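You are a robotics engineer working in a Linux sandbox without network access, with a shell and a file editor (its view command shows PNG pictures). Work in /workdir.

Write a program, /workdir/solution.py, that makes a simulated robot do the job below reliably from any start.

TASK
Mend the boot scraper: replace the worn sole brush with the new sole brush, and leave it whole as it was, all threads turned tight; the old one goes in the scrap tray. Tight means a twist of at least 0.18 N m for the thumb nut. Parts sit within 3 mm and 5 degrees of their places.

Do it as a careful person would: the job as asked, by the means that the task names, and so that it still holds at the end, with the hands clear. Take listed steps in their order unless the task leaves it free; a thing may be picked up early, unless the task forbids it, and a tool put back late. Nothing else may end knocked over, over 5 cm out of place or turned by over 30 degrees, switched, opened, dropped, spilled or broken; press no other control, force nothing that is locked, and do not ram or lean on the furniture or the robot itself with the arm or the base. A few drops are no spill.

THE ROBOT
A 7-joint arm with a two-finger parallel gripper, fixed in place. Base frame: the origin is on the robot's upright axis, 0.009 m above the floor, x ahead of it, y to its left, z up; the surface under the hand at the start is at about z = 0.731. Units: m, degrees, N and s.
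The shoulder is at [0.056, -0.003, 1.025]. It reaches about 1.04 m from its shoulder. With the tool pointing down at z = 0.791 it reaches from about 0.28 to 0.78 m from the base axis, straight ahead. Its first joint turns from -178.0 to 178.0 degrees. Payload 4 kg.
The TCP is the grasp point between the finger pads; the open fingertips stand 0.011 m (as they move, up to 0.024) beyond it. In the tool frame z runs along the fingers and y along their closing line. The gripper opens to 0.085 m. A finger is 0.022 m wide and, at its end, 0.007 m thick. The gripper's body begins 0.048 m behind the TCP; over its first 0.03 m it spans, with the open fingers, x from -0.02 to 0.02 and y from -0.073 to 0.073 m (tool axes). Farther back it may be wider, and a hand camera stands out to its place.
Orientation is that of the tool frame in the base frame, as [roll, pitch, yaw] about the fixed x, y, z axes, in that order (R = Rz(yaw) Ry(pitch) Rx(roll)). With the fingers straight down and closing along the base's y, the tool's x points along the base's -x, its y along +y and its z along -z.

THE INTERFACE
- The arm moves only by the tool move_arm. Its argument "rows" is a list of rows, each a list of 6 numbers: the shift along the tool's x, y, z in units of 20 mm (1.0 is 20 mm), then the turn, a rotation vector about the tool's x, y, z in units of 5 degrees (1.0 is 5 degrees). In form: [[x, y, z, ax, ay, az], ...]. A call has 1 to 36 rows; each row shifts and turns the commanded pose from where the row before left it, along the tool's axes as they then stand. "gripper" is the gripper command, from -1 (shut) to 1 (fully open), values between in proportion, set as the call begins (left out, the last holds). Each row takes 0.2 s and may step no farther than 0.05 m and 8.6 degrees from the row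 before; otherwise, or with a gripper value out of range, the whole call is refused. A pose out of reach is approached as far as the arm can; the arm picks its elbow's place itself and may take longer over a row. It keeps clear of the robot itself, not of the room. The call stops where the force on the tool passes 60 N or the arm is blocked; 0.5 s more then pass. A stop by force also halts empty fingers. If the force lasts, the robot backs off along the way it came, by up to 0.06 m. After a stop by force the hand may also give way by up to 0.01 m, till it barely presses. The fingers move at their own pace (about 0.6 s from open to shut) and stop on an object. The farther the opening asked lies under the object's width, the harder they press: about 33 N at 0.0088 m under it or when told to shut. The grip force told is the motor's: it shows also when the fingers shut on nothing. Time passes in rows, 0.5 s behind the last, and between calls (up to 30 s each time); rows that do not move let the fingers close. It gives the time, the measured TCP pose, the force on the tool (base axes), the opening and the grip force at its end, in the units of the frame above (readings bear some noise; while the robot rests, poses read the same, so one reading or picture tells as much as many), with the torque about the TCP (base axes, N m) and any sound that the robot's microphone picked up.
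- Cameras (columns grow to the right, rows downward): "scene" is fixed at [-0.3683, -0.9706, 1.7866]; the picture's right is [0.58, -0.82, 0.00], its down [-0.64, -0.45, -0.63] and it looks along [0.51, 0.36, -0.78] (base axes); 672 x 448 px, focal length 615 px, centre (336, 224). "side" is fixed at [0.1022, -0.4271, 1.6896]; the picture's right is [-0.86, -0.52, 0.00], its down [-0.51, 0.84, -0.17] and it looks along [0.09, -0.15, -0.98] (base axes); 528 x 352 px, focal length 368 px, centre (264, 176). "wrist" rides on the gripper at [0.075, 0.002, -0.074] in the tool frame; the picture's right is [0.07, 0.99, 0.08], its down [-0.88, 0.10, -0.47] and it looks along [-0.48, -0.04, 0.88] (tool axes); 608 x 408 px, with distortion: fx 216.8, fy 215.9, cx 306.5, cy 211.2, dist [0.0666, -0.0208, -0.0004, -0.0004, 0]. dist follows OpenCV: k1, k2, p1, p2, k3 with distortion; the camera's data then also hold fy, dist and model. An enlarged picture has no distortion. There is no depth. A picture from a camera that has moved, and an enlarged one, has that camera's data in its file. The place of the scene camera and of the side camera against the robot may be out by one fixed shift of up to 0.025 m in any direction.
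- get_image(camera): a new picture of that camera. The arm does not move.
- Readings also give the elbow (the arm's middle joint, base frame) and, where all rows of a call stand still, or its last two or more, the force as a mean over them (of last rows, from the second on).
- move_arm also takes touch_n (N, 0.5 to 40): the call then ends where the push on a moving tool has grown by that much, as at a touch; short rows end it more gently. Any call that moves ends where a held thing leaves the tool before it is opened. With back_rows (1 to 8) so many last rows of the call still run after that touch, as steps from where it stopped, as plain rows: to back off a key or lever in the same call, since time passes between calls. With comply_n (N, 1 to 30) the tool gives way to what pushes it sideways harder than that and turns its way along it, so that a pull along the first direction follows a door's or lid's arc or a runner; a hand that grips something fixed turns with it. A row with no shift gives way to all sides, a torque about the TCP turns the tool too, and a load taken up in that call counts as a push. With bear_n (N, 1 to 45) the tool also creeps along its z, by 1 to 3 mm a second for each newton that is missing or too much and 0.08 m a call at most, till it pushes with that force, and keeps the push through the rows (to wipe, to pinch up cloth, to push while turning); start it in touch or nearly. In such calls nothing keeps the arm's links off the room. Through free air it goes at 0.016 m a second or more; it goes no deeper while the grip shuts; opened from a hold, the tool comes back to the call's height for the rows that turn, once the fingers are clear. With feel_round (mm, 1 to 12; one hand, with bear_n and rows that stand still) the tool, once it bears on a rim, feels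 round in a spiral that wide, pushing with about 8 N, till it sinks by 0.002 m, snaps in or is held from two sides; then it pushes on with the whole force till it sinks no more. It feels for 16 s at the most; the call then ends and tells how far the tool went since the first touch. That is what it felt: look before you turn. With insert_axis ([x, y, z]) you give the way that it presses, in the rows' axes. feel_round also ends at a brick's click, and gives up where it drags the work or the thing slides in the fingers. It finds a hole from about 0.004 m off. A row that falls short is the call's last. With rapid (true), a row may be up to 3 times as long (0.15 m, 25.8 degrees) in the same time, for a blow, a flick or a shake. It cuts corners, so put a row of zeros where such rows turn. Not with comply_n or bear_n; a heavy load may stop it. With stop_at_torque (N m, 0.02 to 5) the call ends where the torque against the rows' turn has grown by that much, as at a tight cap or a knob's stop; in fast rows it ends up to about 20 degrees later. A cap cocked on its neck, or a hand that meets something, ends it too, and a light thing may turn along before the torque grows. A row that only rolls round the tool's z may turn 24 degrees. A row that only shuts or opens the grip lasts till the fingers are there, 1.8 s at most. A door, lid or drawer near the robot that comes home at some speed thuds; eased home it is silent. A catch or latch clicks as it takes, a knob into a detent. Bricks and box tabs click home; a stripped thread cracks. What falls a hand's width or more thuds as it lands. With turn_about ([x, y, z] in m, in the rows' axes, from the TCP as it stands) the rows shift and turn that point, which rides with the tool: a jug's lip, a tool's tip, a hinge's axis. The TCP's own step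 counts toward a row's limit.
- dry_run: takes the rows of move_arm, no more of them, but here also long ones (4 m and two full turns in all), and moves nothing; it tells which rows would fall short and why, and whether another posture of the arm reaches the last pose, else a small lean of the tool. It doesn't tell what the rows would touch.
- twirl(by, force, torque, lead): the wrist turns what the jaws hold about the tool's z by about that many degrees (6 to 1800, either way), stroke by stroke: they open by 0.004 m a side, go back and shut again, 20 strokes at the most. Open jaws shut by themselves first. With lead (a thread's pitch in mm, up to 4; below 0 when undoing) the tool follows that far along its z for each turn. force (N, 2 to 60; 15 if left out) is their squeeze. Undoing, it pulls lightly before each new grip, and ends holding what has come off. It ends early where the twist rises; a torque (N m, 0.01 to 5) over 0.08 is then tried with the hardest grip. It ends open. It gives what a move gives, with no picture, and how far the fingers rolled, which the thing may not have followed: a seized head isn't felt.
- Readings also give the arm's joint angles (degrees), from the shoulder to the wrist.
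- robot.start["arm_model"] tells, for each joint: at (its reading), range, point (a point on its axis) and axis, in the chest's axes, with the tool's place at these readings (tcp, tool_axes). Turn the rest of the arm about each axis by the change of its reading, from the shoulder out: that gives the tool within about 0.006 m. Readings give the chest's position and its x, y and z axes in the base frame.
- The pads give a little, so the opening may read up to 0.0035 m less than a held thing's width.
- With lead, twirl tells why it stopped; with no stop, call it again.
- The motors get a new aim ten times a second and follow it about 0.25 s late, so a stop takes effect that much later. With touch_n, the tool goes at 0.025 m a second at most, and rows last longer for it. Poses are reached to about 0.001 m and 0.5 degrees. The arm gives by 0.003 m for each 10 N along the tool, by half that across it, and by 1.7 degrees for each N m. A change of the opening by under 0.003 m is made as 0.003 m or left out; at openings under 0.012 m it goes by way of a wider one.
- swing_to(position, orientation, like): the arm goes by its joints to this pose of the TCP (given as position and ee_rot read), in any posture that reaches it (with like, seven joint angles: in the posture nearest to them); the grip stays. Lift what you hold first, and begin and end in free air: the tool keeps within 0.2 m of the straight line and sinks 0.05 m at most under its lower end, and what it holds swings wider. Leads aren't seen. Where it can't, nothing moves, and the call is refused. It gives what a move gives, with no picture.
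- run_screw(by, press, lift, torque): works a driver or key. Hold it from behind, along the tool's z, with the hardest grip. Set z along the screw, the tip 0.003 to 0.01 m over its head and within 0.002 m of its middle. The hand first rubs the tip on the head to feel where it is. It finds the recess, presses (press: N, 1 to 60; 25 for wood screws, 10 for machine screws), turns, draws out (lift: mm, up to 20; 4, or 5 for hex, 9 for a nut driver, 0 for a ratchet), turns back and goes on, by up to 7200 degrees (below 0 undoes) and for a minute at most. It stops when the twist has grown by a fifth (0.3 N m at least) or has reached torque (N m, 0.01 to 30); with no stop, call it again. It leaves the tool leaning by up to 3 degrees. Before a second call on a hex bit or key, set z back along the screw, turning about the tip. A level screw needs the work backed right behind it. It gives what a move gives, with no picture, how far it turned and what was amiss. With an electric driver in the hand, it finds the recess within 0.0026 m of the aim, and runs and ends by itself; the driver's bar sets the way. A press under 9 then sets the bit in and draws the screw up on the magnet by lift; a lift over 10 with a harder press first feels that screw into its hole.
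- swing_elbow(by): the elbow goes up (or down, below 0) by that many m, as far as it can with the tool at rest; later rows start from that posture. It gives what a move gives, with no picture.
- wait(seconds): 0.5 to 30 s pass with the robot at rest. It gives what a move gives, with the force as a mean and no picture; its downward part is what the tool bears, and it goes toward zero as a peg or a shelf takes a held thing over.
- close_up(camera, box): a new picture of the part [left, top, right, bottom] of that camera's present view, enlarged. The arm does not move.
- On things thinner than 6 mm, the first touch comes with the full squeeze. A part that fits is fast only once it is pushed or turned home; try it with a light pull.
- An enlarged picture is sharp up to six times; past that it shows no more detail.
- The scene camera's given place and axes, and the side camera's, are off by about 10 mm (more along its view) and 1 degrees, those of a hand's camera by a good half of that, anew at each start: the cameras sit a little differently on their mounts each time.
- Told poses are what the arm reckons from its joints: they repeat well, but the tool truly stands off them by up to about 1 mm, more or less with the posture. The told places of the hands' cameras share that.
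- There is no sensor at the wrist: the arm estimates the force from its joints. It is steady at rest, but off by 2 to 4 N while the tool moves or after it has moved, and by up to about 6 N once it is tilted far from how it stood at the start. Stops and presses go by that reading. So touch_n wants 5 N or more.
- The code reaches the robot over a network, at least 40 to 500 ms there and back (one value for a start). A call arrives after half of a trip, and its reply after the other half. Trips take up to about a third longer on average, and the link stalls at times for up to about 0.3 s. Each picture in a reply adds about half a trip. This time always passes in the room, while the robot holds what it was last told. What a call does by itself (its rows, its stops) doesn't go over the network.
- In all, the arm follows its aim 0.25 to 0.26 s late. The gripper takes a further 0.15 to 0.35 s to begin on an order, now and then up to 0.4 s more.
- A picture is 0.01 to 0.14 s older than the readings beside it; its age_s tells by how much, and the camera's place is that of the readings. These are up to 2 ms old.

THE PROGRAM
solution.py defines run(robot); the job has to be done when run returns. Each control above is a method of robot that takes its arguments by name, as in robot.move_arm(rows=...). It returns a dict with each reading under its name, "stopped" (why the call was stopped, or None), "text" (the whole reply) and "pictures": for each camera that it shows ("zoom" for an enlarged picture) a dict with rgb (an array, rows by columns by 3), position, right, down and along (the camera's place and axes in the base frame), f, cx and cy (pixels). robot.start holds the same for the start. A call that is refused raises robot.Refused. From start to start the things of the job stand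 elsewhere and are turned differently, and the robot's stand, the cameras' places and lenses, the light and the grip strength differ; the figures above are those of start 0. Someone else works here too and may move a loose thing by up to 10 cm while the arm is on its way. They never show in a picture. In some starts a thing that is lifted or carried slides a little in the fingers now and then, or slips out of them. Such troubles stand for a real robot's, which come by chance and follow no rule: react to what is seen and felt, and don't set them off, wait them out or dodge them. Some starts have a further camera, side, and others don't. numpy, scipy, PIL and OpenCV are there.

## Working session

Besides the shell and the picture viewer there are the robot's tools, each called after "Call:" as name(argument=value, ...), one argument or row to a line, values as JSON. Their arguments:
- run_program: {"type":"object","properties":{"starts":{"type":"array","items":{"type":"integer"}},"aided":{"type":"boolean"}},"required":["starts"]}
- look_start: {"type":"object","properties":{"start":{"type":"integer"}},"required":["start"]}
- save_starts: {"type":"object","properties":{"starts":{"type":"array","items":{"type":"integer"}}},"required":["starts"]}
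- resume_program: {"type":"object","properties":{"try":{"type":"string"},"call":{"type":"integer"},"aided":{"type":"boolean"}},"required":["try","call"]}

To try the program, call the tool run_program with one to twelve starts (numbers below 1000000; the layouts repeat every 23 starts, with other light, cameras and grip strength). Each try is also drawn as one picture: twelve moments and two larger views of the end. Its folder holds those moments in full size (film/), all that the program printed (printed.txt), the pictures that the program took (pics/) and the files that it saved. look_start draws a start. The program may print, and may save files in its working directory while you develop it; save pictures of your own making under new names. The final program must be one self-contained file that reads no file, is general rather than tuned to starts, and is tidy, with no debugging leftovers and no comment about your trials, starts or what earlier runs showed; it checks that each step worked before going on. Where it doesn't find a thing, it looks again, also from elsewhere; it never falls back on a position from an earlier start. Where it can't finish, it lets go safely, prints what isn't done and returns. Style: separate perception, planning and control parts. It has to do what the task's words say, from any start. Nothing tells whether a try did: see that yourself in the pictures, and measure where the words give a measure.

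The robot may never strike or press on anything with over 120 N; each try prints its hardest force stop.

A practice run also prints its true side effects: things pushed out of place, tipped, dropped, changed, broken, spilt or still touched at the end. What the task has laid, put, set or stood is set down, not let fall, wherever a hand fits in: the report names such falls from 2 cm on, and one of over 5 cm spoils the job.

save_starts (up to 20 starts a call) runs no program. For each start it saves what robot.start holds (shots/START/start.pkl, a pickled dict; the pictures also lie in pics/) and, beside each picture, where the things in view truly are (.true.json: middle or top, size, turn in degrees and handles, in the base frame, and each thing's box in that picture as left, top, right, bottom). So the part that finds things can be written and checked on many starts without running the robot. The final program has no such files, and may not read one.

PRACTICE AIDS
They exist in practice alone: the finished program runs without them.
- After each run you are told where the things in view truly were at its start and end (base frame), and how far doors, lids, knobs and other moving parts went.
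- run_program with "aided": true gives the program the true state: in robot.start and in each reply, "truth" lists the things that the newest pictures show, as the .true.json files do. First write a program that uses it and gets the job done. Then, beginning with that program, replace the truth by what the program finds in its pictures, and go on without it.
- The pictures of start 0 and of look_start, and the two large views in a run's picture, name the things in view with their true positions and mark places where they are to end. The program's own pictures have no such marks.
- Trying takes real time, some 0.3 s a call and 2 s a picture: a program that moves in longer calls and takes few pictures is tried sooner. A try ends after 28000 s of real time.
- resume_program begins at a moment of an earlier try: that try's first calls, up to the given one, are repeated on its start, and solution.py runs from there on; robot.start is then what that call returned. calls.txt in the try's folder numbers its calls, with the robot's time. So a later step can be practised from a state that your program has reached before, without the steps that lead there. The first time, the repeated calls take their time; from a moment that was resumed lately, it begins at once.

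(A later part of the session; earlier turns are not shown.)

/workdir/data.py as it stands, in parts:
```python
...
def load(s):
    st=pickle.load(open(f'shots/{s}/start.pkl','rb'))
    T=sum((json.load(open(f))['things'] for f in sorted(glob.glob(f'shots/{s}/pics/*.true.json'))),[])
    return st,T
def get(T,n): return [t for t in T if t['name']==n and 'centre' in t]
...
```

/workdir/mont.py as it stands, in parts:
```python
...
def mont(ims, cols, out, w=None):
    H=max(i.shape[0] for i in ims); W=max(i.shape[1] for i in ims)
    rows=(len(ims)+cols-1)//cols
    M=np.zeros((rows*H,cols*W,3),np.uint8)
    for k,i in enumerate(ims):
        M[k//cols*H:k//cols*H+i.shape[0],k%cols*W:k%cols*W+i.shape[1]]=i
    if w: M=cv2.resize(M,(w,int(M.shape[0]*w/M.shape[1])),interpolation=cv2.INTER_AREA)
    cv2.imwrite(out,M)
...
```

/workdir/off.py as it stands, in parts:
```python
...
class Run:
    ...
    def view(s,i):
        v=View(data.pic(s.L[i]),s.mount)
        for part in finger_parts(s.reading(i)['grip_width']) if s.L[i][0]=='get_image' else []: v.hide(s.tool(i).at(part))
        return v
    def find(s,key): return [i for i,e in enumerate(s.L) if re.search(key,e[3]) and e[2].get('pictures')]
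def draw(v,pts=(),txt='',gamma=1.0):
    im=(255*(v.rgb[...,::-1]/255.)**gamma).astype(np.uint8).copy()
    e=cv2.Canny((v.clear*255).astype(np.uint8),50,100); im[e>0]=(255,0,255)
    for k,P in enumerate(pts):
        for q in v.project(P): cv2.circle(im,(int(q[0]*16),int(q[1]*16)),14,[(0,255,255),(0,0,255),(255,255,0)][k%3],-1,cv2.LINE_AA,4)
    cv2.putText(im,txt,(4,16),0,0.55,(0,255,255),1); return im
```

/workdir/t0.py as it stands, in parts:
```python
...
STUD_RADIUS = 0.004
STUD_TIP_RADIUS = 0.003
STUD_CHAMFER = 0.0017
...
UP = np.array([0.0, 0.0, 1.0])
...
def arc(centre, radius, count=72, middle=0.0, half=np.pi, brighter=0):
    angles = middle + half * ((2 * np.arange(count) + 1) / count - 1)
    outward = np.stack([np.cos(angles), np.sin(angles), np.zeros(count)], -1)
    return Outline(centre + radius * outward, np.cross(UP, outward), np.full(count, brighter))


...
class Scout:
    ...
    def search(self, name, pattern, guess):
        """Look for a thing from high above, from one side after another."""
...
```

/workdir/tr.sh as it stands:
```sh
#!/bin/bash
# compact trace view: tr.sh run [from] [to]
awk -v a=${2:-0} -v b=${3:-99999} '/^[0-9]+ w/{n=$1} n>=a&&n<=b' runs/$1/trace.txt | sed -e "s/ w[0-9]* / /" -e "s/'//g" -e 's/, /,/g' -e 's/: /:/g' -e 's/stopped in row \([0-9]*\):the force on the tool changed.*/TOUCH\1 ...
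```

```bash
cd /workdir && W=190 ./tr.sh 016_start0 38 150
```

```text
38 take_nut/nut_top/zoom
## nut top [0.1806,-0.4739,0.7751] [0.1801,-0.4741,0.7758]
39 take_nut/send {rows:2} t47.0 [0.1802,-0.4737,0.8043] [179.7,-0.1,-44.8] F[1.1,-0.5,1.4] w0.0464 g0.1 
40 take_nut/creep/send {rows:7,touch_n:8} t49.2 [0.1799,-0.474,0.784] [-179.8,-0.1,-44.8] F[-0.5,-2.8,1.9] w0.0464 g0.1 
41 take_nut/nut_top/zoom
## nut top [0.1798,-0.4737,0.7751] [0.1801,-0.4738,0.7759]
42 take_nut/grip/set_opening {rows:1,gripper:-1.0} t51.7 [0.1798,-0.4743,0.7845] [-179.8,-0.2,-44.8] F[-0.46,-2.71,2.21] w0.028 g33.3 
43 take_nut/grip/settle {rows:1} t52.6 [0.1798,-0.4743,0.7844] [-179.8,-0.2,-44.8] F[-0.23,-2.53,2.38] w0.028 g32.8 
44 twirl twirl {by:-720,lead:-1.0,force:20,torque:1.0} t126.5 [0.1799,-0.4743,0.7865] [-179.7,-0.2,-45.3] F[0.08,-0.16,0.8] w0.042 g0.0  EXTRA [fingers rolled:-720.0,strokes:6]
45 twirl twirl {by:-720,lead:-1.0,force:20,torque:1.0} t198.8 [0.18,-0.4748,0.7896] [-179.0,-0.4,-45.1] F[-1.93,1.31,-0.87] w0.042 g0.0  EXTRA [fingers rolled:-720.0,strokes:6]
46 twirl twirl {by:-720,lead:-1.0,force:20,torque:1.0} t272.2 [0.1791,-0.4744,0.7913] [-177.9,-0.4,-45.6] F[-0.65,0.23,0.33] w0.042 g0.0  EXTRA [fingers rolled:-720.0,strokes:6]
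47 twirl twirl {by:-720,lead:-1.0,force:20,torque:1.0} t298.1 [0.1789,-0.475,0.7966] [178.3,-0.2,124.6] F[-0.3,-0.1,-0.3] w0.028 g32.8 it has come off its thread and is still held EXTRA [fin
48 park_nut/rise/send {rows:1,touch_n:8} t299.1 [0.1789,-0.4748,0.8001] [178.3,-0.2,124.6] F[-0.3,0.0,0.0] w0.028 g32.9 
49 park_nut/send {rows:36} t307.1 [0.18,-0.4754,0.7992] [179.9,0.1,-124.1] F[-1.3,-0.9,0.6] w0.028 g32.8 
50 park_nut/send {rows:10} t309.8 [0.1793,-0.4745,0.7994] [179.9,0.2,176.8] F[0.6,-1.6,-0.8] w0.028 g32.8 
51 park_nut/send {rows:7} t311.9 [0.2304,-0.427,0.7994] [-179.8,-0.1,176.3] F[-0.3,-0.8,0.3] w0.028 g32.8 
52 park_nut/held_nut/zoom
   TRUE thumb nut [0.23,-0.427,0.782] y-93.0 t2 [0.772,0.793]
## held nut P[-0.0003,-0.0002,0.0262] r[180.0,-2.75,0.0]
53 park_nut/touch_down/send {rows:10,touch_n:7} t315.2 [0.2305,-0.4271,0.7706] [-179.9,-0.1,176.8] F[-0.2,-1.3,-0.4] w0.028 g32.6 
54 park_nut/touch_down/send {rows:15,touch_n:6} t318.0 [0.2308,-0.4271,0.7661] [-179.9,-0.1,176.8] F[-0.7,-0.7,-0.1] w0.028 g32.5 TOUCH10
## parked -0.0005
55 park_nut/release/set_opening {rows:1,gripper:0.082} t319.3 [0.2308,-0.4273,0.7661] [-179.9,-0.1,176.8] F[-0.8,-0.87,-0.3] w0.0456 g0.0 
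56 park_nut/release/send {rows:6} t321.3 [0.2311,-0.4272,0.8061] [-179.8,-0.1,176.8] F[-0.1,0.0,1.7] w0.0456 g0.1 
57 park_nut/nut_top/zoom
   TRUE thumb nut [0.23,-0.427,0.749] y-94.0 t0 [0.739,0.758]
## nut top [0.23,-0.4271,0.7576] [0.2316,-0.4279,0.7583]
58 draw_scraper_in/check_plate/fly/travel/rise/send {rows:5} t323.5 [0.2304,-0.4274,0.8809] [-179.8,-0.1,176.8] F[-1.0,-1.4,0.4] w0.0456 g0.0 
59 draw_scraper_in/check_plate/fly/travel/send {rows:19} t328.0 [0.2217,-0.5005,0.9027] [179.9,-19.8,-70.6] F[0.5,-1.0,0.7] w0.0456 g0.0 
60 draw_scraper_in/check_plate/look
## update_plate P[0.251,-0.5437,0.7304] r[0.0,0.0,-45.0] 0.7534 P[0.2507,-0.5436,0.7304] r[0.0,0.0,-44.76]
61 take_nut/fly/travel/send {rows:7,gripper:0.082} t330.8 [0.3204,-0.6138,0.88] [-179.8,0.2,-45.1] F[0.3,-0.9,1.1] w0.0456 g0.1 
62 take_nut/fly/travel/send {rows:5} t332.6 [0.3204,-0.6138,0.8227] [-179.9,-0.3,-44.6] F[-0.6,-0.9,0.4] w0.0456 g0.0 
63 take_nut/nut_top/zoom
## nut top [0.3207,-0.6132,0.7783] [0.3207,-0.6117,0.7784]
64 take_nut/send {rows:2} t334.1 [0.3203,-0.612,0.8085] [-179.8,-0.2,-44.7] F[-1.3,-1.4,0.8] w0.0456 g0.1 
65 take_nut/creep/send {rows:7,touch_n:8} t336.3 [0.3201,-0.6113,0.7872] [-179.9,-0.2,-44.7] F[0.5,-1.4,2.0] w0.0456 g0.0 
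66 take_nut/nut_top/zoom
## nut top [0.3206,-0.6117,0.7783] [0.3203,-0.6116,0.7787]
67 take_nut/grip/set_opening {rows:1,gripper:-1.0} t338.6 [0.3201,-0.6117,0.7869] [180.0,0.1,-44.6] F[1.32,-1.04,2.08] w0.0272 g33.7 
68 take_nut/grip/settle {rows:1} t339.5 [0.3202,-0.6117,0.7869] [180.0,0.2,-44.6] F[1.63,-0.79,1.92] w0.0272 g32.6 
69 twirl twirl {by:-720,lead:-1.0,force:20,torque:1.0} t411.7 [0.3204,-0.612,0.7898] [179.5,0.4,-44.7] F[-0.27,-0.46,-0.44] w0.0412 g0.1  EXTRA [fingers rolled:-720.0,strokes:6]
70 twirl twirl {by:-720,lead:-1.0,force:20,torque:1.0} t485.7 [0.321,-0.6123,0.793] [179.5,0.4,-44.5] F[-0.8,-0.46,1.08] w0.0412 g0.1  EXTRA [fingers rolled:-720.0,strokes:6]
71 twirl twirl {by:-720,lead:-1.0,force:20,torque:1.0} t511.2 [0.3201,-0.6119,0.7988] [-179.5,0.2,105.4] F[-0.4,-0.6,0.6] w0.0268 g33.0 it has come off its thread and is still held EXTRA [fi
72 park_nut/send {rows:30} t518.0 [0.3207,-0.6116,0.798] [-179.8,0.0,-86.1] F[-0.4,-0.4,0.4] w0.0268 g32.9 
73 park_nut/send {rows:7} t520.1 [0.367,-0.5632,0.7985] [-179.7,0.0,-86.1] F[-1.1,-1.4,0.4] w0.0268 g32.7 
74 park_nut/held_nut/zoom
   TRUE thumb nut [0.366,-0.563,0.779] y19.0 t1 [0.769,0.789]
## held nut P[-0.0004,-0.0001,0.0283] r[180.0,0.88,0.0]
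75 park_nut/touch_down/send {rows:9,touch_n:7} t523.1 [0.367,-0.5635,0.77] [180.0,0.0,-86.5] F[-0.3,-0.4,-0.4] w0.0268 g32.5 
76 park_nut/touch_down/send {rows:14,touch_n:6} t525.6 [0.3671,-0.5636,0.7681] [180.0,-0.1,-86.5] F[-0.2,0.0,0.4] w0.0268 g32.7 TOUCH8
## parked 0.0015
77 park_nut/release/set_opening {rows:1,gripper:0.082} t527.1 [0.3671,-0.5636,0.768] [180.0,0.0,-86.5] F[-0.05,-0.01,0.23] w0.0464 g0.1 
78 park_nut/release/send {rows:7} t529.3 [0.3672,-0.5635,0.808] [180.0,-0.1,-86.5] F[-1.3,-1.1,-0.3] w0.0464 g0.1 
79 park_nut/nut_top/zoom
   TRUE boot scraper [0.25,-0.543,0.779] y-135.0 t0 [0.731,0.828]
   TRUE new sole brush [0.142,-0.757,0.752] y45.0 t0 [0.731,0.774]
   TRUE thumb nut [0.366,-0.563,0.749] y19.0 t0 [0.739,0.758]
## nut top [0.3674,-0.5637,0.7576] [0.3672,-0.5628,0.7586]
80 check_tray/check_by_colour/fly/travel/rise/send {rows:5} t531.5 [0.3675,-0.5636,0.8808] [180.0,-0.1,-86.5] F[-0.2,-0.8,0.1] w0.0464 g0.0 
81 check_tray/check_by_colour/fly/travel/send {rows:10} t534.3 [0.2994,-0.3343,0.9205] [179.6,-24.8,-39.7] F[-0.2,-1.6,-0.3] w0.0464 g0.1 
82 check_tray/check_by_colour/look
## by colour scrap tray P[0.3626,-0.3629,0.7304] r[0.0,0.0,139.0] 0.957
83 check_plate/fly/travel/send {rows:8} t537.1 [0.2224,-0.5004,0.9029] [-179.9,-19.6,-70.6] F[0.4,0.4,0.9] w0.0464 g0.0 
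84 check_plate/look
## update_plate P[0.2507,-0.5436,0.7304] r[0.0,0.0,-45.0] 0.6896 P[0.2507,-0.5436,0.7304] r[0.0,0.0,-44.77]
## way P[0.2507,-0.5436,0.7382] r[0.0,0.0,-44.77] P[0.3626,-0.3629,0.7343] r[0.0,0.0,-41.0] P[-0.0693,0.0,0.0268] r[180.0,-20.0,0.0] 0.0505 0.0086
85 take_seated_brush/reach_round_brush/travel/send {rows:6,gripper:0.564} t539.8 [0.1878,-0.48,0.8801] [-180.0,-20.0,-44.8] F[-1.3,-1.0,1.7] w0.0664 g0.1 
86 take_seated_brush/reach_round_brush/travel/send {rows:5} t541.6 [0.1865,-0.4795,0.8215] [-180.0,-20.0,-44.9] F[-0.7,-1.3,1.5] w0.0664 g0.0 
87 take_seated_brush/reach_round_brush/creep/send {rows:15,touch_n:8} t545.4 [0.2012,-0.4944,0.7655] [-180.0,-20.0,-44.9] F[-0.3,-0.6,0.0] w0.0664 g0.0 
88 take_seated_brush/stud_tip/zoom
## stud tip [0.18,-0.4735,0.7649] [0.1799,-0.474,0.7649]
89 take_seated_brush/grip_brush/look
90 take_seated_brush/grip_brush/grip/set_opening {rows:1,gripper:-1.0} t548.0 [0.2012,-0.4945,0.7653] [-180.0,-20.0,-44.8] F[-0.37,-0.18,0.07] w0.05 g32.5 
91 take_seated_brush/grip_brush/grip/settle {rows:1} t549.0 [0.2011,-0.4945,0.7653] [-180.0,-20.0,-44.8] F[-0.17,-0.24,0.21] w0.05 g33.4 
92 carry/move_brush/send {rows:23,touch_n:12} t554.3 [0.2015,-0.4948,0.8682] [-180.0,-19.9,-44.9] F[-0.6,-2.5,-0.5] w0.05 g32.7 
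93 carry/held_brush/look
   TRUE worn sole brush [0.25,-0.542,0.863] y-135.0 t0 [0.842,0.884]
## held brush P[0.251,-0.5429,0.8408] r[0.02,0.04,-44.93] P[0.0002,-0.0009,0.0005] r[-0.02,0.06,0.03]
94 carry/move_brush/send {rows:13} t558.2 [0.3099,-0.3182,0.8688] [179.9,-20.1,-41.1] F[-1.4,-1.0,-1.4] w0.05 g32.5 
95 held_brush/look
   TRUE worn sole brush [0.361,-0.363,0.864] y-131.0 t0 [0.842,0.885]
   TRUE scrap tray [0.361,-0.362,0.735] y-131.0 tNone None
## held brush P[0.3626,-0.3631,0.8416] r[-0.07,-0.2,-41.22] P[-0.0001,-0.0,0.0001] r[-0.01,0.04,0.05]
96 move_brush/send {rows:7} t560.9 [0.3099,-0.318,0.797] [-180.0,-19.9,-40.7] F[-1.1,-1.4,-0.3] w0.05 g32.4 
97 held_brush/look
   TRUE worn sole brush [0.362,-0.362,0.792] y-131.0 t0 [0.771,0.813]
## held brush P[0.3631,-0.3627,0.7699] r[-0.01,0.07,-40.76] P[-0.0003,0.0001,-0.0004] r[0.04,-0.07,-0.02]
98 look_past/look
   TRUE thumb nut [0.23,-0.427,0.749] y-94.0 t0 [0.739,0.758]
   TRUE worn sole brush [0.362,-0.362,0.792] y-131.0 t0 [0.77,0.813]
## tray P[0.3626,-0.3629,0.7304] r[0.0,0.0,-41.0] P[0.3626,-0.3629,0.7304] r[0.0,0.0,139.0] 0.6372
99 touch_down/send {rows:10,touch_n:7} t564.7 [0.3097,-0.3183,0.765] [179.9,-19.9,-40.7] F[-0.5,-0.3,-2.1] w0.05 g33.0 
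100 touch_down/send {rows:14,touch_n:6} t567.1 [0.3101,-0.3187,0.7611] [-180.0,-20.0,-40.7] F[0.2,-0.5,1.5] w0.05 g32.6 TOUCH8
## in tray -0.0001
101 held_brush/look
   TRUE boot scraper [0.25,-0.543,0.779] y-135.0 t0 [0.731,0.828]
   TRUE new sole brush [0.142,-0.757,0.752] y45.0 t0 [0.731,0.774]
   TRUE thumb nut [0.366,-0.563,0.749] y19.0 t0 [0.739,0.758]
   TRUE worn sole brush [0.362,-0.363,0.756] y-131.0 t0 [0.735,0.778]
## held brush P[0.3629,-0.3632,0.7342] r[0.03,-0.01,-40.79] P[0.0005,0.0001,0.0] r[-0.04,-0.01,0.02]
102 release/set_opening {rows:1,gripper:0.412} t569.2 [0.3101,-0.3186,0.7611] [-180.0,-20.0,-40.7] F[0.54,-0.29,0.82] w0.0604 g0.1 
103 release/send {rows:12} t572.3 [0.2835,-0.2956,0.8554] [-180.0,-20.0,-40.7] F[-1.3,-1.3,-0.8] w0.0604 g0.1 
104 look_past/look
## tray P[0.3626,-0.3629,0.7304] r[0.0,0.0,-41.0] P[0.3626,-0.3629,0.7304] r[0.0,0.0,140.0] 0.8505
105 check_plate/fly/travel/rise/send {rows:1} t573.8 [0.2839,-0.2959,0.8806] [180.0,-20.1,-40.7] F[-1.8,-1.2,1.8] w0.0604 g0.2 
106 check_plate/fly/travel/send {rows:9} t576.3 [0.2211,-0.5001,0.9033] [-179.8,-20.0,-71.1] F[-1.3,-0.2,0.8] w0.0604 g0.1 
107 check_plate/look
## update_plate P[0.2507,-0.5436,0.7304] r[0.0,0.0,-45.0] 0.7445 P[0.2508,-0.5437,0.7304] r[0.0,0.0,-44.77]
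108 check_new_brush/check_by_colour/fly/travel/send {rows:10} t579.6 [0.0927,-0.7097,0.9197] [180.0,-25.0,-45.4] F[0.3,-0.8,0.6] w0.0604 g0.0 
109 check_new_brush/check_by_colour/look
## by colour new brush P[0.1426,-0.7589,0.7304] r[0.0,0.0,135.0] 0.8488
110 check_new_brush/<genexpr>/bore/zoom
111 check_new_brush/<genexpr>/bore/zoom
## bores [0.0733,-0.6879,0.7479] [0.2131,-0.8284,0.7479]
## new brush P[0.1432,-0.7581,0.7304] r[0.0,0.0,-45.14] 0.9671
## way P[0.1432,-0.7581,0.7304] r[0.0,0.0,-45.14] P[0.2508,-0.5437,0.7382] r[0.0,0.0,-44.77] P[-0.071,0.0,0.027] r[180.0,-25.0,0.0] 0.0505 0.0053
112 take_loose_brush/reach_round_brush/travel/send {rows:2,gripper:0.564} t582.4 [0.0748,-0.689,0.8809] [180.0,-25.1,-45.0] F[-1.0,0.1,-0.3] w0.0664 g0.0 
113 take_loose_brush/reach_round_brush/travel/send {rows:6} t584.4 [0.074,-0.6893,0.8116] [180.0,-24.9,-45.5] F[-1.3,-0.7,0.6] w0.0664 g0.0 
114 take_loose_brush/reach_round_brush/creep/send {rows:15,touch_n:8} t588.2 [0.0925,-0.7072,0.7573] [180.0,-24.9,-45.4] F[-0.9,-1.4,1.2] w0.0664 g0.0 
115 take_loose_brush/bore/zoom
116 take_loose_brush/grip_brush/look
117 take_loose_brush/grip_brush/grip/set_opening {rows:1,gripper:-1.0} t590.9 [0.092,-0.7075,0.758] [179.9,-25.0,-45.0] F[-0.58,-1.43,1.2] w0.05 g32.8 
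118 take_loose_brush/grip_brush/grip/settle {rows:1} t591.8 [0.0921,-0.7074,0.758] [-180.0,-24.9,-45.0] F[-1.13,-1.23,0.22] w0.05 g32.6 
119 <genexpr>/lower_onto_studs/carry/move_brush/send {rows:25,touch_n:12} t597.6 [0.0919,-0.7063,0.8684] [179.9,-24.8,-45.0] F[-1.3,0.1,-2.0] w0.05 g32.9 
120 <genexpr>/lower_onto_studs/carry/held_brush/look
   TRUE new sole brush [0.142,-0.756,0.863] y45.0 t0 [0.841,0.884]
   TRUE scrap tray [0.361,-0.362,0.735] y-131.0 tNone None
## held brush P[0.143,-0.7569,0.8407] r[0.02,0.15,-45.19] P[-0.001,-0.0004,0.0004] r[-0.11,0.05,0.15]
121 <genexpr>/lower_onto_studs/carry/move_brush/send {rows:14} t601.7 [0.1985,-0.4931,0.8687] [179.8,-25.0,-44.5] F[-2.3,-0.5,-0.9] w0.05 g32.5 
122 <genexpr>/lower_onto_studs/held_brush/look
   TRUE new sole brush [0.249,-0.542,0.863] y45.0 t0 [0.842,0.885]
   TRUE thumb nut [0.23,-0.427,0.749] y-94.0 t0 [0.739,0.758]
## held brush P[0.2501,-0.5433,0.8411] r[-0.16,-0.06,-44.8] P[0.0001,-0.0002,0.0002] r[0.09,0.0,0.07]
123 <genexpr>/lower_onto_studs/look_past/look
   TRUE new sole brush [0.249,-0.542,0.864] y45.0 t0 [0.842,0.885]
## update_plate P[0.2508,-0.5437,0.7304] r[0.0,0.0,-45.0] 0.5708 P[0.2505,-0.5439,0.7304] r[0.0,0.0,-44.82]
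124 <genexpr>/lower_onto_studs/move_brush/send {rows:7} t605.0 [0.1985,-0.4932,0.8073] [179.7,-25.0,-44.6] F[-1.6,0.1,-0.6] w0.05 g32.5 
125 <genexpr>/lower_onto_studs/held_brush/look
   TRUE boot scraper [0.25,-0.543,0.779] y-135.0 t0 [0.731,0.828]
   TRUE new sole brush [0.249,-0.543,0.802] y45.0 t0 [0.781,0.824]
   TRUE thumb nut [0.366,-0.563,0.749] y19.0 t0 [0.739,0.758]
   TRUE worn sole brush [0.362,-0.363,0.756] y-131.0 t0 [0.735,0.778]
## held brush P[0.2502,-0.5438,0.78] r[-0.18,-0.03,-44.79] P[-0.0004,0.0,-0.0003] r[-0.07,-0.02,-0.15]
126 <genexpr>/lower_onto_studs/move_brush/send {rows:5} t607.3 [0.199,-0.4931,0.7959] [179.7,-25.0,-44.6] F[-0.8,-0.6,-0.9] w0.05 g32.9 
127 <genexpr>/lower_onto_studs/held_brush/look
   TRUE new sole brush [0.249,-0.542,0.791] y45.0 t0 [0.77,0.812]
   TRUE scrap tray [0.361,-0.362,0.735] y-131.0 tNone None
## held brush P[0.2502,-0.5435,0.7686] r[-0.16,-0.04,-44.79] P[0.0005,0.0002,0.0] r[-0.02,0.01,-0.0]
128 <genexpr>/lower_onto_studs/move_brush/send {rows:1} t609.0 [0.1987,-0.4932,0.7948] [179.7,-25.0,-44.6] F[-0.3,-1.2,-1.9] w0.05 g33.2 
129 <genexpr>/lower_onto_studs/touch_down/send {rows:9,touch_n:7} t611.5 [0.1988,-0.4934,0.7698] [179.7,-25.0,-44.6] F[-1.5,-1.8,-0.2] w0.05 g32.5 
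130 <genexpr>/lower_onto_studs/touch_down/send {rows:15,touch_n:6} t614.4 [0.1991,-0.4939,0.7654] [179.8,-25.1,-44.6] F[-1.0,-2.3,0.2] w0.05 g32.7 TOUCH10
## seated -0.0001
131 <genexpr>/lower_onto_studs/held_brush/look
   TRUE new sole brush [0.25,-0.543,0.76] y46.0 t0 [0.739,0.781]
   TRUE thumb nut [0.23,-0.427,0.749] y-94.0 t0 [0.739,0.758]
## held brush P[0.2507,-0.5442,0.738] r[-0.07,0.02,-44.76] P[-0.0002,-0.0003,0.0003] r[-0.01,-0.16,0.01]
132 set_opening {rows:1,gripper:0.553} t616.7 [0.1991,-0.4939,0.7653] [179.8,-25.0,-44.6] F[-1.03,-2.07,-0.11] w0.0664 g0.0 
133 held_brush/look
## held brush P[0.2506,-0.544,0.7379] r[0.01,-0.01,-44.73] P[0.0001,-0.0,-0.0001] r[-0.08,0.13,-0.04]
134 release/set_opening {rows:1,gripper:0.562} t618.2 [0.1991,-0.494,0.7654] [179.8,-25.1,-44.5] F[-1.0,-2.15,-0.16] w0.0664 g0.0 
135 release/send {rows:9} t620.8 [0.1811,-0.4754,0.8197] [179.8,-25.1,-44.6] F[-0.6,0.0,1.3] w0.0664 g0.0 
136 draw_scraper_in/check_plate/fly/travel/rise/send {rows:2} t621.9 [0.1807,-0.4757,0.8811] [179.8,-25.1,-44.6] F[-1.4,0.6,1.0] w0.0664 g0.0 
137 draw_scraper_in/check_plate/fly/travel/send {rows:6} t623.9 [0.2219,-0.5003,0.9041] [-179.8,-19.8,-70.8] F[-0.8,-0.2,0.8] w0.0664 g0.0 
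138 draw_scraper_in/check_plate/look
## update_plate P[0.2505,-0.5439,0.7304] r[0.0,0.0,-45.0] 0.6808 P[0.2505,-0.5436,0.7304] r[0.0,0.0,-44.75]
139 take_nut/fly/travel/send {rows:7,gripper:0.082} t626.6 [0.3669,-0.5623,0.8797] [-180.0,0.0,-76.5] F[-1.0,-0.1,0.9] w0.0464 g0.1 
140 take_nut/fly/travel/send {rows:6} t628.5 [0.3666,-0.5617,0.8026] [-180.0,0.0,-76.5] F[-1.7,-0.2,-0.2] w0.0464 g0.0 
141 take_nut/nut_top/zoom
## nut top [0.3671,-0.5621,0.7576] [0.3674,-0.5628,0.7586]
142 take_nut/send {rows:2} t630.2 [0.3676,-0.5614,0.7878] [-180.0,0.0,-76.4] F[-1.3,0.9,0.3] w0.0464 g0.0 
143 take_nut/creep/send {rows:7,touch_n:8} t632.3 [0.3677,-0.5619,0.7663] [-180.0,-0.1,-76.5] F[-0.8,-0.2,0.4] w0.0464 g0.0 
144 take_nut/nut_top/zoom
## nut top [0.3673,-0.5621,0.7576] [0.3672,-0.563,0.7586]
145 take_nut/grip/set_opening {rows:1,gripper:-1.0} t634.6 [0.3677,-0.562,0.7666] [-179.9,-0.1,-76.5] F[-0.68,-0.12,0.33] w0.0276 g33.0 
146 take_nut/grip/settle {rows:1} t635.6 [0.3677,-0.562,0.7666] [-179.9,-0.1,-76.5] F[-0.73,-0.14,0.37] w0.0276 g33.5 
147 nut_top/zoom
   TRUE thumb nut [0.367,-0.563,0.749] y19.0 t0 [0.739,0.758]
## nut top [0.3673,-0.5621,0.7576] [0.3681,-0.5626,0.7586]
## in hand P[-0.0002,-0.0003,0.009] r[179.9,-0.1,0.0]
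148 held_nut/zoom
   TRUE boot scraper [0.25,-0.543,0.779] y-135.0 t0 [0.731,0.828]
## held nut P[0.0007,-0.0002,0.0275] r[180.0,-0.1,0.0]
149 <genexpr>/start_nut/rise/send {rows:8} t638.9 [0.3677,-0.5622,0.818] [-180.0,-0.1,-76.5] F[-1.2,1.4,2.0] w0.0276 g32.6 
150 <genexpr>/start_nut/send {rows:8} t641.2 [0.3199,-0.6265,0.818] [-180.0,-0.1,-76.5] F[-1.2,-0.3,1.3] w0.0276 g32.7 
```

```bash
cd /workdir && W=190 ./tr.sh 016_start11 150 186; grep -h "on stud\|sank\|pulled\|in hand" runs/016_start*/trace.txt | paste - - - - | cut -c1-200
```

```text
150 <genexpr>/start_nut/stud_tip/zoom
   TRUE thumb nut [0.217,-0.645,0.815] y-18.0 t0 [0.806,0.825]
   TRUE scrap tray [0.287,-0.447,0.751] y-128.0 tNone None
## stud tip [0.2206,-0.6335,0.78] [0.2198,-0.6326,0.78]
151 <genexpr>/start_nut/send {rows:6} t585.6 [0.2212,-0.6324,0.8144] [179.9,0.2,74.2] F[1.1,-1.4,0.4] w0.0267 g44.5 
152 <genexpr>/start_nut/held_nut/zoom
   TRUE thumb nut [0.221,-0.632,0.796] y-18.0 t0 [0.787,0.806]
## held nut P[0.0003,-0.0006,0.0274] r[180.0,0.16,0.0]
153 <genexpr>/start_nut/touch_down/send {rows:17,touch_n:6} t589.6 [0.2207,-0.6323,0.8071] [180.0,0.1,74.2] F[0.4,0.1,1.7] w0.0261 g44.4 TOUCH14
## on stud -0.001 [-0.0002,-0.0003,-0.001]
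154 <genexpr>/start_nut/held_nut/zoom
   TRUE boot scraper [0.153,-0.566,0.794] y-134.0 t0 [0.748,0.841]
   TRUE thumb nut [0.22,-0.635,0.789] y-30.0 t7 [0.778,0.8]
   TRUE worn sole brush [0.288,-0.448,0.772] y-128.0 t0 [0.751,0.792]
## held nut P[-0.0035,-0.0007,0.027] r[180.0,-6.7,0.0]
155 <genexpr>/start_nut/press_and_turn/send {rows:3,bear_n:5} t591.4 [0.2208,-0.6326,0.8071] [179.9,0.2,74.2] F[0.48,0.61,3.61] w0.0261 g44.5 
156 <genexpr>/start_nut/press_and_turn/send {rows:33,bear_n:5,stop_at_torque:0.4} t605.3 [0.219,-0.6324,0.807] [-179.7,-0.1,134.2] F[0.0,-0.8,4.9] w0.0261 g44.8 
## sank 0.0001
157 <genexpr>/start_nut/send {rows:13,touch_n:9} t608.7 [0.2211,-0.632,0.8104] [179.9,0.2,134.3] F[0.5,-2.1,0.6] w0.0261 g45.0 
## pulled 0.0034 None
158 <genexpr>/start_nut/rise/send {rows:5} t610.4 [0.2207,-0.6316,0.832] [179.9,0.3,134.3] F[1.0,-1.4,0.8] w0.0261 g44.5 
159 <genexpr>/start_nut/send {rows:1} t611.4 [0.2177,-0.6447,0.8309] [179.9,0.2,134.3] F[0.9,-0.5,0.4] w0.0261 g44.7 
160 <genexpr>/start_nut/send {rows:36} t619.3 [0.218,-0.6456,0.8329] [179.9,0.2,22.1] F[0.7,-2.0,0.6] w0.0261 g44.6 
161 <genexpr>/start_nut/send {rows:9} t621.9 [0.2179,-0.6454,0.8318] [180.0,0.1,74.2] F[1.3,-2.0,1.8] w0.0261 g44.9 
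162 <genexpr>/start_nut/stud_tip/zoom
   TRUE new sole brush [0.153,-0.566,0.775] y-135.0 t0 [0.755,0.796]
   TRUE thumb nut [0.132,-0.453,0.764] y155.0 t0 [0.755,0.774]
   TRUE thumb nut [0.217,-0.648,0.814] y-30.0 t7 [0.802,0.825]
## stud tip [0.2206,-0.6335,0.78] [0.2205,-0.6314,0.78]
163 <genexpr>/start_nut/send {rows:6} t624.3 [0.2217,-0.6306,0.8133] [180.0,0.1,74.1] F[1.7,-1.6,0.3] w0.0261 g45.1 
164 <genexpr>/start_nut/held_nut/zoom
   TRUE thumb nut [0.221,-0.633,0.795] y-30.0 t7 [0.784,0.807]
   TRUE scrap tray [0.287,-0.447,0.751] y-128.0 tNone None
## held nut P[-0.0038,-0.0004,0.0272] r[180.0,-6.74,0.0]
165 <genexpr>/start_nut/touch_down/send {rows:16,touch_n:6} t627.3 [0.2217,-0.6297,0.8054] [-179.8,-0.1,74.1] F[1.8,-0.6,1.8] w0.0261 g44.3 TOUCH9
## on stud -0.0027 [0.0,0.0011,-0.0027]
166 <genexpr>/start_nut/held_nut/zoom
   TRUE thumb nut [0.221,-0.633,0.79] y-30.0 t0 [0.781,0.8]
## held nut P[-0.0033,-0.0002,0.0242] r[180.0,-0.27,0.0]
167 <genexpr>/start_nut/press_and_turn/send {rows:3,bear_n:5} t629.1 [0.2218,-0.6299,0.8053] [-180.0,0.1,74.1] F[1.22,-0.31,2.07] w0.0261 g45.2 
168 <genexpr>/start_nut/press_and_turn/send {rows:33,bear_n:5,stop_at_torque:0.4} t638.2 [0.2201,-0.6307,0.8041] [-179.9,-0.1,134.5] F[-0.1,0.1,4.7] w0.0261 g44.7 
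## sank 0.0012
169 <genexpr>/start_nut/send {rows:13,touch_n:9} t641.5 [0.2202,-0.6307,0.8041] [-180.0,-0.3,134.5] F[-2.8,-6.3,-4.8] w0.0261 g44.5 
## pulled 0.0 None
170 <genexpr>/start_nut/rise/send {rows:5} t643.3 [0.2196,-0.6261,0.8218] [179.7,-0.8,134.5] F[-2.1,3.6,-12.5] w0.0261 g44.7 
Could not screw the far thumb nut tight:the arm did not get to its pose (out of reach).
171 settle {rows:1} t644.2 [0.2195,-0.6261,0.8221] [179.7,-0.8,134.5] F[-2.2,3.6,-12.56] w0.0261 g45.3 
172 send {rows:30,touch_n:6} t647.4 [0.2225,-0.6286,0.805] [-180.0,-0.5,134.6] F[-1.1,3.1,-3.3] w0.0261 g44.6 TOUCH12
173 release/set_opening {rows:1,gripper:-0.104} t649.1 [0.2227,-0.629,0.8056] [-179.9,-0.5,134.6] F[0.56,-0.36,-0.39] w0.0383 g0.1 
174 release/send {rows:7} t651.3 [0.222,-0.6301,0.8444] [-179.6,-0.2,134.6] F[0.7,-0.7,0.9] w0.0383 g0.1 
175 draw_scraper_in/check_plate/fly/travel/rise/send {rows:2} t652.5 [0.2214,-0.6301,0.8969] [-179.6,-0.2,134.6] F[0.7,0.0,0.8] w0.0383 g0.0 
176 draw_scraper_in/check_plate/fly/travel/send {rows:23} t657.8 [0.1516,-0.4704,0.9116] [-179.8,-20.4,-80.9] F[0.9,-0.8,1.0] w0.0383 g0.0 
177 draw_scraper_in/check_plate/look
   TRUE boot scraper [0.154,-0.564,0.794] y-134.0 t0 [0.748,0.841]
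   TRUE new sole brush [0.155,-0.565,0.775] y-134.0 t0 [0.755,0.796]
   TRUE thumb nut [0.131,-0.452,0.764] y156.0 t0 [0.755,0.774]
   TRUE thumb nut [0.223,-0.63,0.786] y30.0 t0 [0.777,0.796]
   TRUE worn sole brush [0.288,-0.448,0.772] y-128.0 t0 [0.751,0.792]
## update_plate P[0.1546,-0.5655,0.7467] r[0.0,0.0,-44.0] 0.7965 P[0.1544,-0.5638,0.7467] r[0.0,0.0,-43.81]
178 take_nut/fly/travel/send {rows:7,gripper:0.082} t660.5 [0.2677,-0.5805,0.896] [-179.9,-0.2,-75.4] F[1.4,0.6,2.5] w0.0464 g0.2 
179 take_nut/fly/travel/send {rows:6} t662.4 [0.2677,-0.5806,0.8175] [-179.9,0.0,-75.4] F[1.4,-0.8,0.8] w0.0464 g0.0 
180 take_nut/nut_top/zoom
## nut top [0.2677,-0.5802,0.7729] None
Could not screw the far thumb nut tight:the thumb nut is not where it should be.
181 settle {rows:1} t663.8 [0.2677,-0.5807,0.8178] [-179.9,0.0,-75.4] F[1.39,-0.76,0.81] w0.0464 g0.1 
182 release/set_opening {rows:1,gripper:0.092} t664.7 [0.2677,-0.5806,0.8177] [-179.9,0.0,-75.4] F[1.38,-0.76,0.83] w0.0464 g0.0 
183 release/send {rows:6} t666.7 [0.2676,-0.5811,0.8582] [-179.9,-0.1,-75.4] F[1.5,-0.9,0.4] w0.0464 g0.0 
184 draw_scraper_in/check_plate/fly/travel/rise/send {rows:2} t667.8 [0.2673,-0.5807,0.8966] [-179.9,-0.1,-75.5] F[1.3,0.0,1.2] w0.0464 g0.0 
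185 draw_scraper_in/check_plate/fly/travel/send {rows:7} t670.0 [0.1526,-0.4692,0.9118] [-179.7,-20.2,-80.7] F[1.3,-2.8,0.9] w0.0464 g0.0 
186 draw_scraper_in/check_plate/look
## update_plate P[0.1544,-0.5658,0.7467] r[0.0,0.0,-44.0] 0.7933 P[0.1545,-0.5635,0.7467] r[0.0,0.0,-43.79]
## in hand P[-0.0002, -0.0003, 0.009] r[179.9, -0.1, 0.0]	## on stud -0.0013 [-0.0, -0.0011, -0.0013]	## sank 0.0014	## pulled 0.0 None
## in hand P[-0.0004, 0.0007, 0.0095] r[180.0, 0.1, 0.0]	## on stud -0.0018 [0.0004, -0.0002, -0.0018]	## sank 0.0009	## pulled 0.0 None
## in hand P[-0.0009, -0.0009, 0.0094] r[-180.0, 0.1, 0.0]	## on stud -0.001 [-0.0002, -0.0003, -0.001]	## sank 0.0001	## pulled 0.0034 None
## on stud -0.0027 [0.0, 0.0011, -0.0027]	## sank 0.0012	## pulled 0.0 None	## in hand P[0.0, -0.0003, 0.0091] r[180.0, -0.2, 0.0]
## on stud -0.0019 [-0.0001, -0.0, -0.0019]	## sank 0.0012	## pulled 0.0 None	
```

```bash
cd /workdir && for s in 0 1 8 11; do echo "== $s"; grep "^## plate" runs/016_start$s/trace.txt | cut -c1-140;  grep "^## \(nut top\|stud tip\|update_plate\|in hand\)\|press_and_turn\|thumb nut" runs/016_start$s/trace.txt | grep -v TRUE | sed -e 's/update_plate P.* P/plate /' -e 's/^[0-9]* w.*move_arm//' -e 's/, /,/g'| cut -c1-110 | sed -n '7,9p;17,24p'; done
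```

```text
== 0
## plate P[0.2508, -0.5432, 0.7304] r[0.0, 0.0, -44.78] 0.9709 nuts [0.2505, -0.5431, 0.7767] 0.965 0.7307 -44.7918
## nut top [0.3207,-0.6132,0.7783] [0.3207,-0.6117,0.7784]
## nut top [0.3206,-0.6117,0.7783] [0.3203,-0.6116,0.7787]
## nut top [0.3674,-0.5637,0.7576] [0.3672,-0.5628,0.7586]
## nut top [0.3673,-0.5621,0.7576] [0.3681,-0.5626,0.7586]
## in hand P[-0.0002,-0.0003,0.009] r[179.9,-0.1,0.0]
## stud tip [0.3212,-0.6136,0.7649] [0.3204,-0.6118,0.7649]
 {'rows': 3,'bear_n': 5} t654.4 [0.3207,-0.6127,0.792] [-179.9,-0.2,83.3] F[-0.58,-1.19,3.3] M[-0.04,-0.13,0.1
 {'rows': 33,'bear_n': 5,'stop_at_torque': 0.4} t663.6 [0.3213,-0.6122,0.7906] [179.8,0.1,142.9] F[-1.5,-0.4,3
Could not screw the far thumb nut tight: the arm did not get to its pose (out of reach).
## plate [0.2508,-0.5428,0.7304] r[0.0,0.0,-44.61]
## nut top [0.3674,-0.561,0.7576] None
== 1
## plate P[0.2299, -0.5426, 0.7316] r[0.0, 0.0, -37.75] 0.9332 nuts [0.2302, -0.5426, 0.7755] 0.9283 0.7326 -37.6875
## nut top [0.3052,-0.6009,0.7753] [0.3043,-0.6008,0.7764]
## nut top [0.3037,-0.6004,0.7753] [0.3042,-0.601,0.7767]
## nut top [0.2635,-0.6516,0.7577] [0.2626,-0.6522,0.7585]
## nut top [0.2622,-0.6523,0.7577] [0.2626,-0.6532,0.7587]
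## in hand P[-0.0004,0.0007,0.0095] r[180.0,0.1,0.0]
## stud tip [0.3052,-0.6011,0.7647] [0.3051,-0.6008,0.7647]
 {'rows': 3,'bear_n': 5} t641.1 [0.3049,-0.6005,0.7911] [179.8,0.0,82.4] F[0.29,3.12,4.04] M[-0.07,0.08,0.06] 
 {'rows': 33,'bear_n': 5,'stop_at_torque': 0.4} t650.1 [0.3049,-0.6005,0.7902] [179.9,0.1,142.6] F[0.1,3.3,5.7
Could not screw the far thumb nut tight: the arm did not get to its pose (out of reach).
## plate [0.2295,-0.5421,0.7316] r[0.0,0.0,-37.55]
## nut top [0.2623,-0.6514,0.7577] None
== 8
## plate P[0.1541, -0.5954, 0.7335] r[0.0, 0.0, -32.64] 0.9822 nuts [0.1541, -0.5954, 0.7811] 0.9746 0.7357 -32.6618
## nut top [0.2384,-0.6492,0.7817] [0.2385,-0.6492,0.7813]
## nut top [0.2387,-0.6493,0.7817] [0.2387,-0.6495,0.7813]
## nut top [0.1999,-0.7062,0.761] [0.1995,-0.7059,0.7616]
## nut top [0.199,-0.7062,0.761] [0.1994,-0.7057,0.7613]
## in hand P[0.0,-0.0003,0.0091] r[180.0,-0.2,0.0]
## stud tip [0.2388,-0.6496,0.7684] [0.2385,-0.6489,0.7684]
 {'rows': 3,'bear_n': 5} t596.1 [0.2387,-0.6491,0.7952] [-179.9,-0.2,75.5] F[2.27,1.94,4.52] M[0.09,0.55,0.14]
 {'rows': 33,'bear_n': 5,'stop_at_torque': 0.4} t605.5 [0.2385,-0.649,0.794] [179.8,0.0,135.5] F[0.1,0.2,6.2] 
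Could not screw the far thumb nut tight: the arm did not get to its pose (out of reach).
## plate [0.154,-0.5935,0.7335] r[0.0,0.0,-31.98]
## nut top [0.2002,-0.7037,0.761] None
== 11
## plate P[0.1529, -0.5656, 0.7467] r[0.0, 0.0, -44.91] 0.9383 nuts [0.153, -0.5657, 0.7907] 0.932 0.7474 -44.9234
## nut top [0.2204,-0.6333,0.7902] [0.2204,-0.6323,0.7906]
## nut top [0.2202,-0.6321,0.7902] [0.2204,-0.632,0.7909]
## nut top [0.2655,-0.5855,0.7729] [0.2658,-0.5849,0.7737]
## nut top [0.2656,-0.5845,0.7729] [0.267,-0.5846,0.774]
## in hand P[-0.0009,-0.0009,0.0094] r[-180.0,0.1,0.0]
## stud tip [0.2206,-0.6335,0.78] [0.2198,-0.6326,0.78]
 {'rows': 3,'bear_n': 5} t591.4 [0.2208,-0.6326,0.8071] [179.9,0.2,74.2] F[0.48,0.61,3.61] M[0.08,0.09,-0.17] 
 {'rows': 33,'bear_n': 5,'stop_at_torque': 0.4} t605.3 [0.219,-0.6324,0.807] [-179.7,-0.1,134.2] F[0.0,-0.8,4.
## stud tip [0.2206,-0.6335,0.78] [0.2205,-0.6314,0.78]
 {'rows': 3,'bear_n': 5} t629.1 [0.2218,-0.6299,0.8053] [-180.0,0.1,74.1] F[1.22,-0.31,2.07] M[0.04,0.15,0.09]
 {'rows': 33,'bear_n': 5,'stop_at_torque': 0.4} t638.2 [0.2201,-0.6307,0.8041] [-179.9,-0.1,134.5] F[-0.1,0.1,
```

```bash
cd /workdir && cat > t7.py <<'E'
from off import *
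ims=[]
for s in (0,1,8,11):
    r=Run(f'016_start{s}'); t=open(r.d+'/trace.txt').read()
    for i in r.find('start_nut/stud_tip'):
        v=r.view(i); m=re.search(r'\n%d w.*?## stud tip (\[.*?\]) (\[.*?\])'%i,t,re.S); g,p=np.array(eval(m[1])),np.array(eval(m[2]))
        ims.append(draw(v,[arc(p,r.scale*STUD_TIP_RADIUS,16).points,arc(p-STUD_CHAMFER*UP,r.scale*STUD_RADIUS,16).points],f'{s} {i}',0.7))
    if s==11:
        ims.append(draw(r.view(154),[],'154',.6))
mont.mont(ims,3,'v/a.png',1500)
E
python3 t7.py
```

```text
(no output)
```

View /workdir/v/a.png

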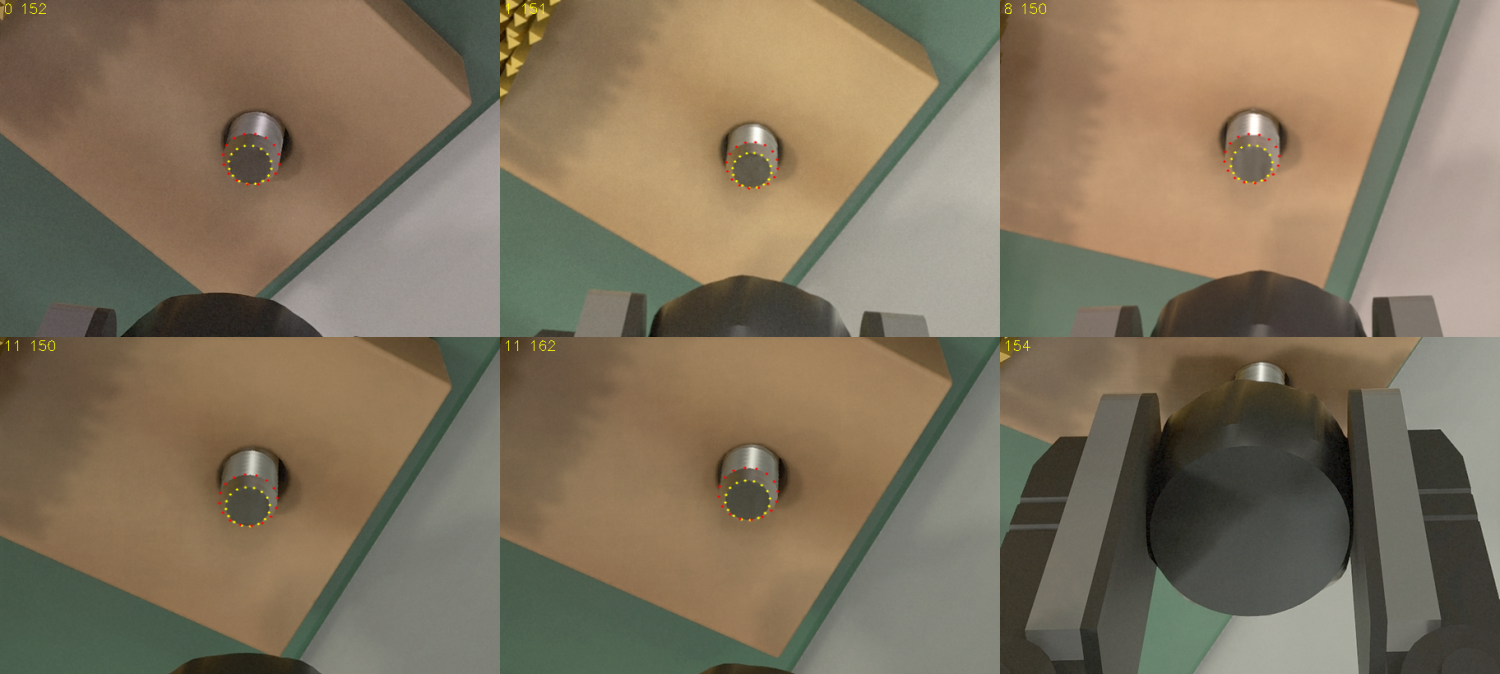

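```bash
cd /workdir && cat > t7.py <<'E'
import data, numpy as np, re, glob
r=[];S={}
for s in range(23):
    st,T=data.load(s); n=data.get(T,'thumb nut'); sc=data.get(T,'boot scraper')[0]['size'][1]/.26; S[s]=sc
    P={tuple(x['centre'][:2]) for x in n}
    if len(P)==2:
        a,b=map(np.array,P); r.append(np.linalg.norm(a-b)/2/sc)
print(np.mean(r),np.std(r)/np.sqrt(len(r)),len(r))
for f in sorted(glob.glob('runs/016_*/trace.txt')):
    m=re.findall(r'## plate P.*?\] r\[.*?\] ([0-9.]+) nuts \[.*?\] ([0-9.]+)',open(f).read()); s=int(re.search(r'start(\d+)',f)[1])
    if m: print(s,round(S[s],4),m[-1])
E
python3 t7.py; J=1 ./tr.sh 016_start14 0 8; for s in 14 60 106 37 83; do python3 -c "
import data; st,T=data.load($s); print($s, st['position'],st['ee_rot'],st['joint angles'],data.get(T,'boot scraper')[0]['centre'])"; done
```

```text
0.10192268055056032 4.7407242510433286e-05 23
0 0.9654 ('0.9709', '0.965')
1 0.9308 ('0.9332', '0.9283')
10 0.9231 ('0.9204', '0.9181')
11 0.9308 ('0.9383', '0.932')
12 0.9846 ('0.9848', '0.9788')
18 0.9308 ('0.936', '0.9293')
19 0.9423 ('0.948', '0.941')
2 0.9692 ('0.9647', '0.9586')
5 0.9885 ('0.9909', '0.9858')
6 1.0 ('1.003', '0.9964')
8 0.9808 ('0.9822', '0.9746')
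1 plate_from_afar
   TRUE boot scraper [0.524,-0.42,0.789] y-121.0 t0 [0.74,0.839]
   TRUE new sole brush [0.403,-0.606,0.761] y-86.0 t0 [0.74,0.783]
   TRUE thumb nut [0.438,-0.367,0.777] y63.0 t0 [0.767,0.787]
   TRUE thumb nut [0.61,-0.472,0.777] y-6.0 t0 [0.767,0.787]
   TRUE worn sole brush [0.524,-0.42,0.769] y-121.0 t0 [0.748,0.791]
   TRUE scrap tray [0.547,-0.22,0.744] y-120.0 tNone None
2 search/fly/travel/send {rows:22} t5.5 [0.4607,-0.351,1.0635] [179.7,-20.0,-44.9] F[-0.8,-0.3,1.0] M[-0.18,-0.1,-0.03] w0.0851 g0.0 j[-175,-44,-86,85,-57,81,40]  EXTRA [out of reach,approached as far as the ar
3 search/look
## search boot scraper P[0.8962,-0.5014,0.74] r[0.0,0.0,47.0] 0.2914
4 search/fly/travel/send {rows:9} t7.9 [0.5314,-0.2936,1.064] [179.5,-20.0,-13.2] F[-0.3,-1.5,0.7] M[-0.14,0.0,0.03] w0.0851 g0.2 j[-175,-43,-92,80,-61,86,63]  EXTRA [out of reach,approached as far as the arm c
Could not find the things:the arm did not get to its pose (out of reach).
5 settle {rows:1} t8.8 [0.5312,-0.2937,1.0641] [179.6,-20.0,-13.3] F[-0.32,-1.43,0.92] M[-0.16,-0.03,0.03] w0.0851 g0.0 j[-175,-43,-92,80,-61,86,63] 
6 release/set_opening {rows:1,gripper:1.0} t9.8 [0.5312,-0.2937,1.064] [179.6,-20.0,-13.3] F[-0.3,-1.42,0.89] M[-0.15,-0.01,0.03] w0.0851 g0.2 j[-175,-43,-92,80,-61,86,63] 
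7 release/send {rows:6} t11.7 [0.5177,-0.2907,1.1026] [179.6,-20.0,-13.3] F[1.6,-0.8,-0.2] M[-0.17,0.27,-0.09] w0.0851 g0.1 j[-175,-40,-90,76,-58,90,61] 
8 plate_from_afar
14 [0.3756, -0.0226, 1.1221] [180.0, 0.0, 180.0] [-115.9, -26.3, -73.8, 90.8, -25.4, 96.4, -139.2] [0.524, -0.42, 0.789]
60 [0.4437, 0.0038, 1.0372] [180.0, 0.1, -180.0] [124.6, -42.9, 80.9, 97.1, 42.4, 90.9, 133.9] [0.524, -0.42, 0.789]
106 [0.4569, 0.051, 1.0776] [-180.0, 0.0, -179.9] [-35.4, 22.1, -62.0, 85.3, 19.5, 84.2, 153.4] [0.524, -0.42, 0.789]
37 [0.4241, -0.1758, 1.1111] [-180.0, 0.0, 180.0] [-0.7, 13.1, 33.3, 81.3, -7.1, 87.7, -146.5] [0.524, -0.42, 0.789]
83 [0.2275, -0.4102, 1.0931] [-179.9, -0.1, -180.0] [-53.3, 18.1, 21.1, 76.9, -6.4, 86.2, -106.1] [0.524, -0.42, 0.789]
```

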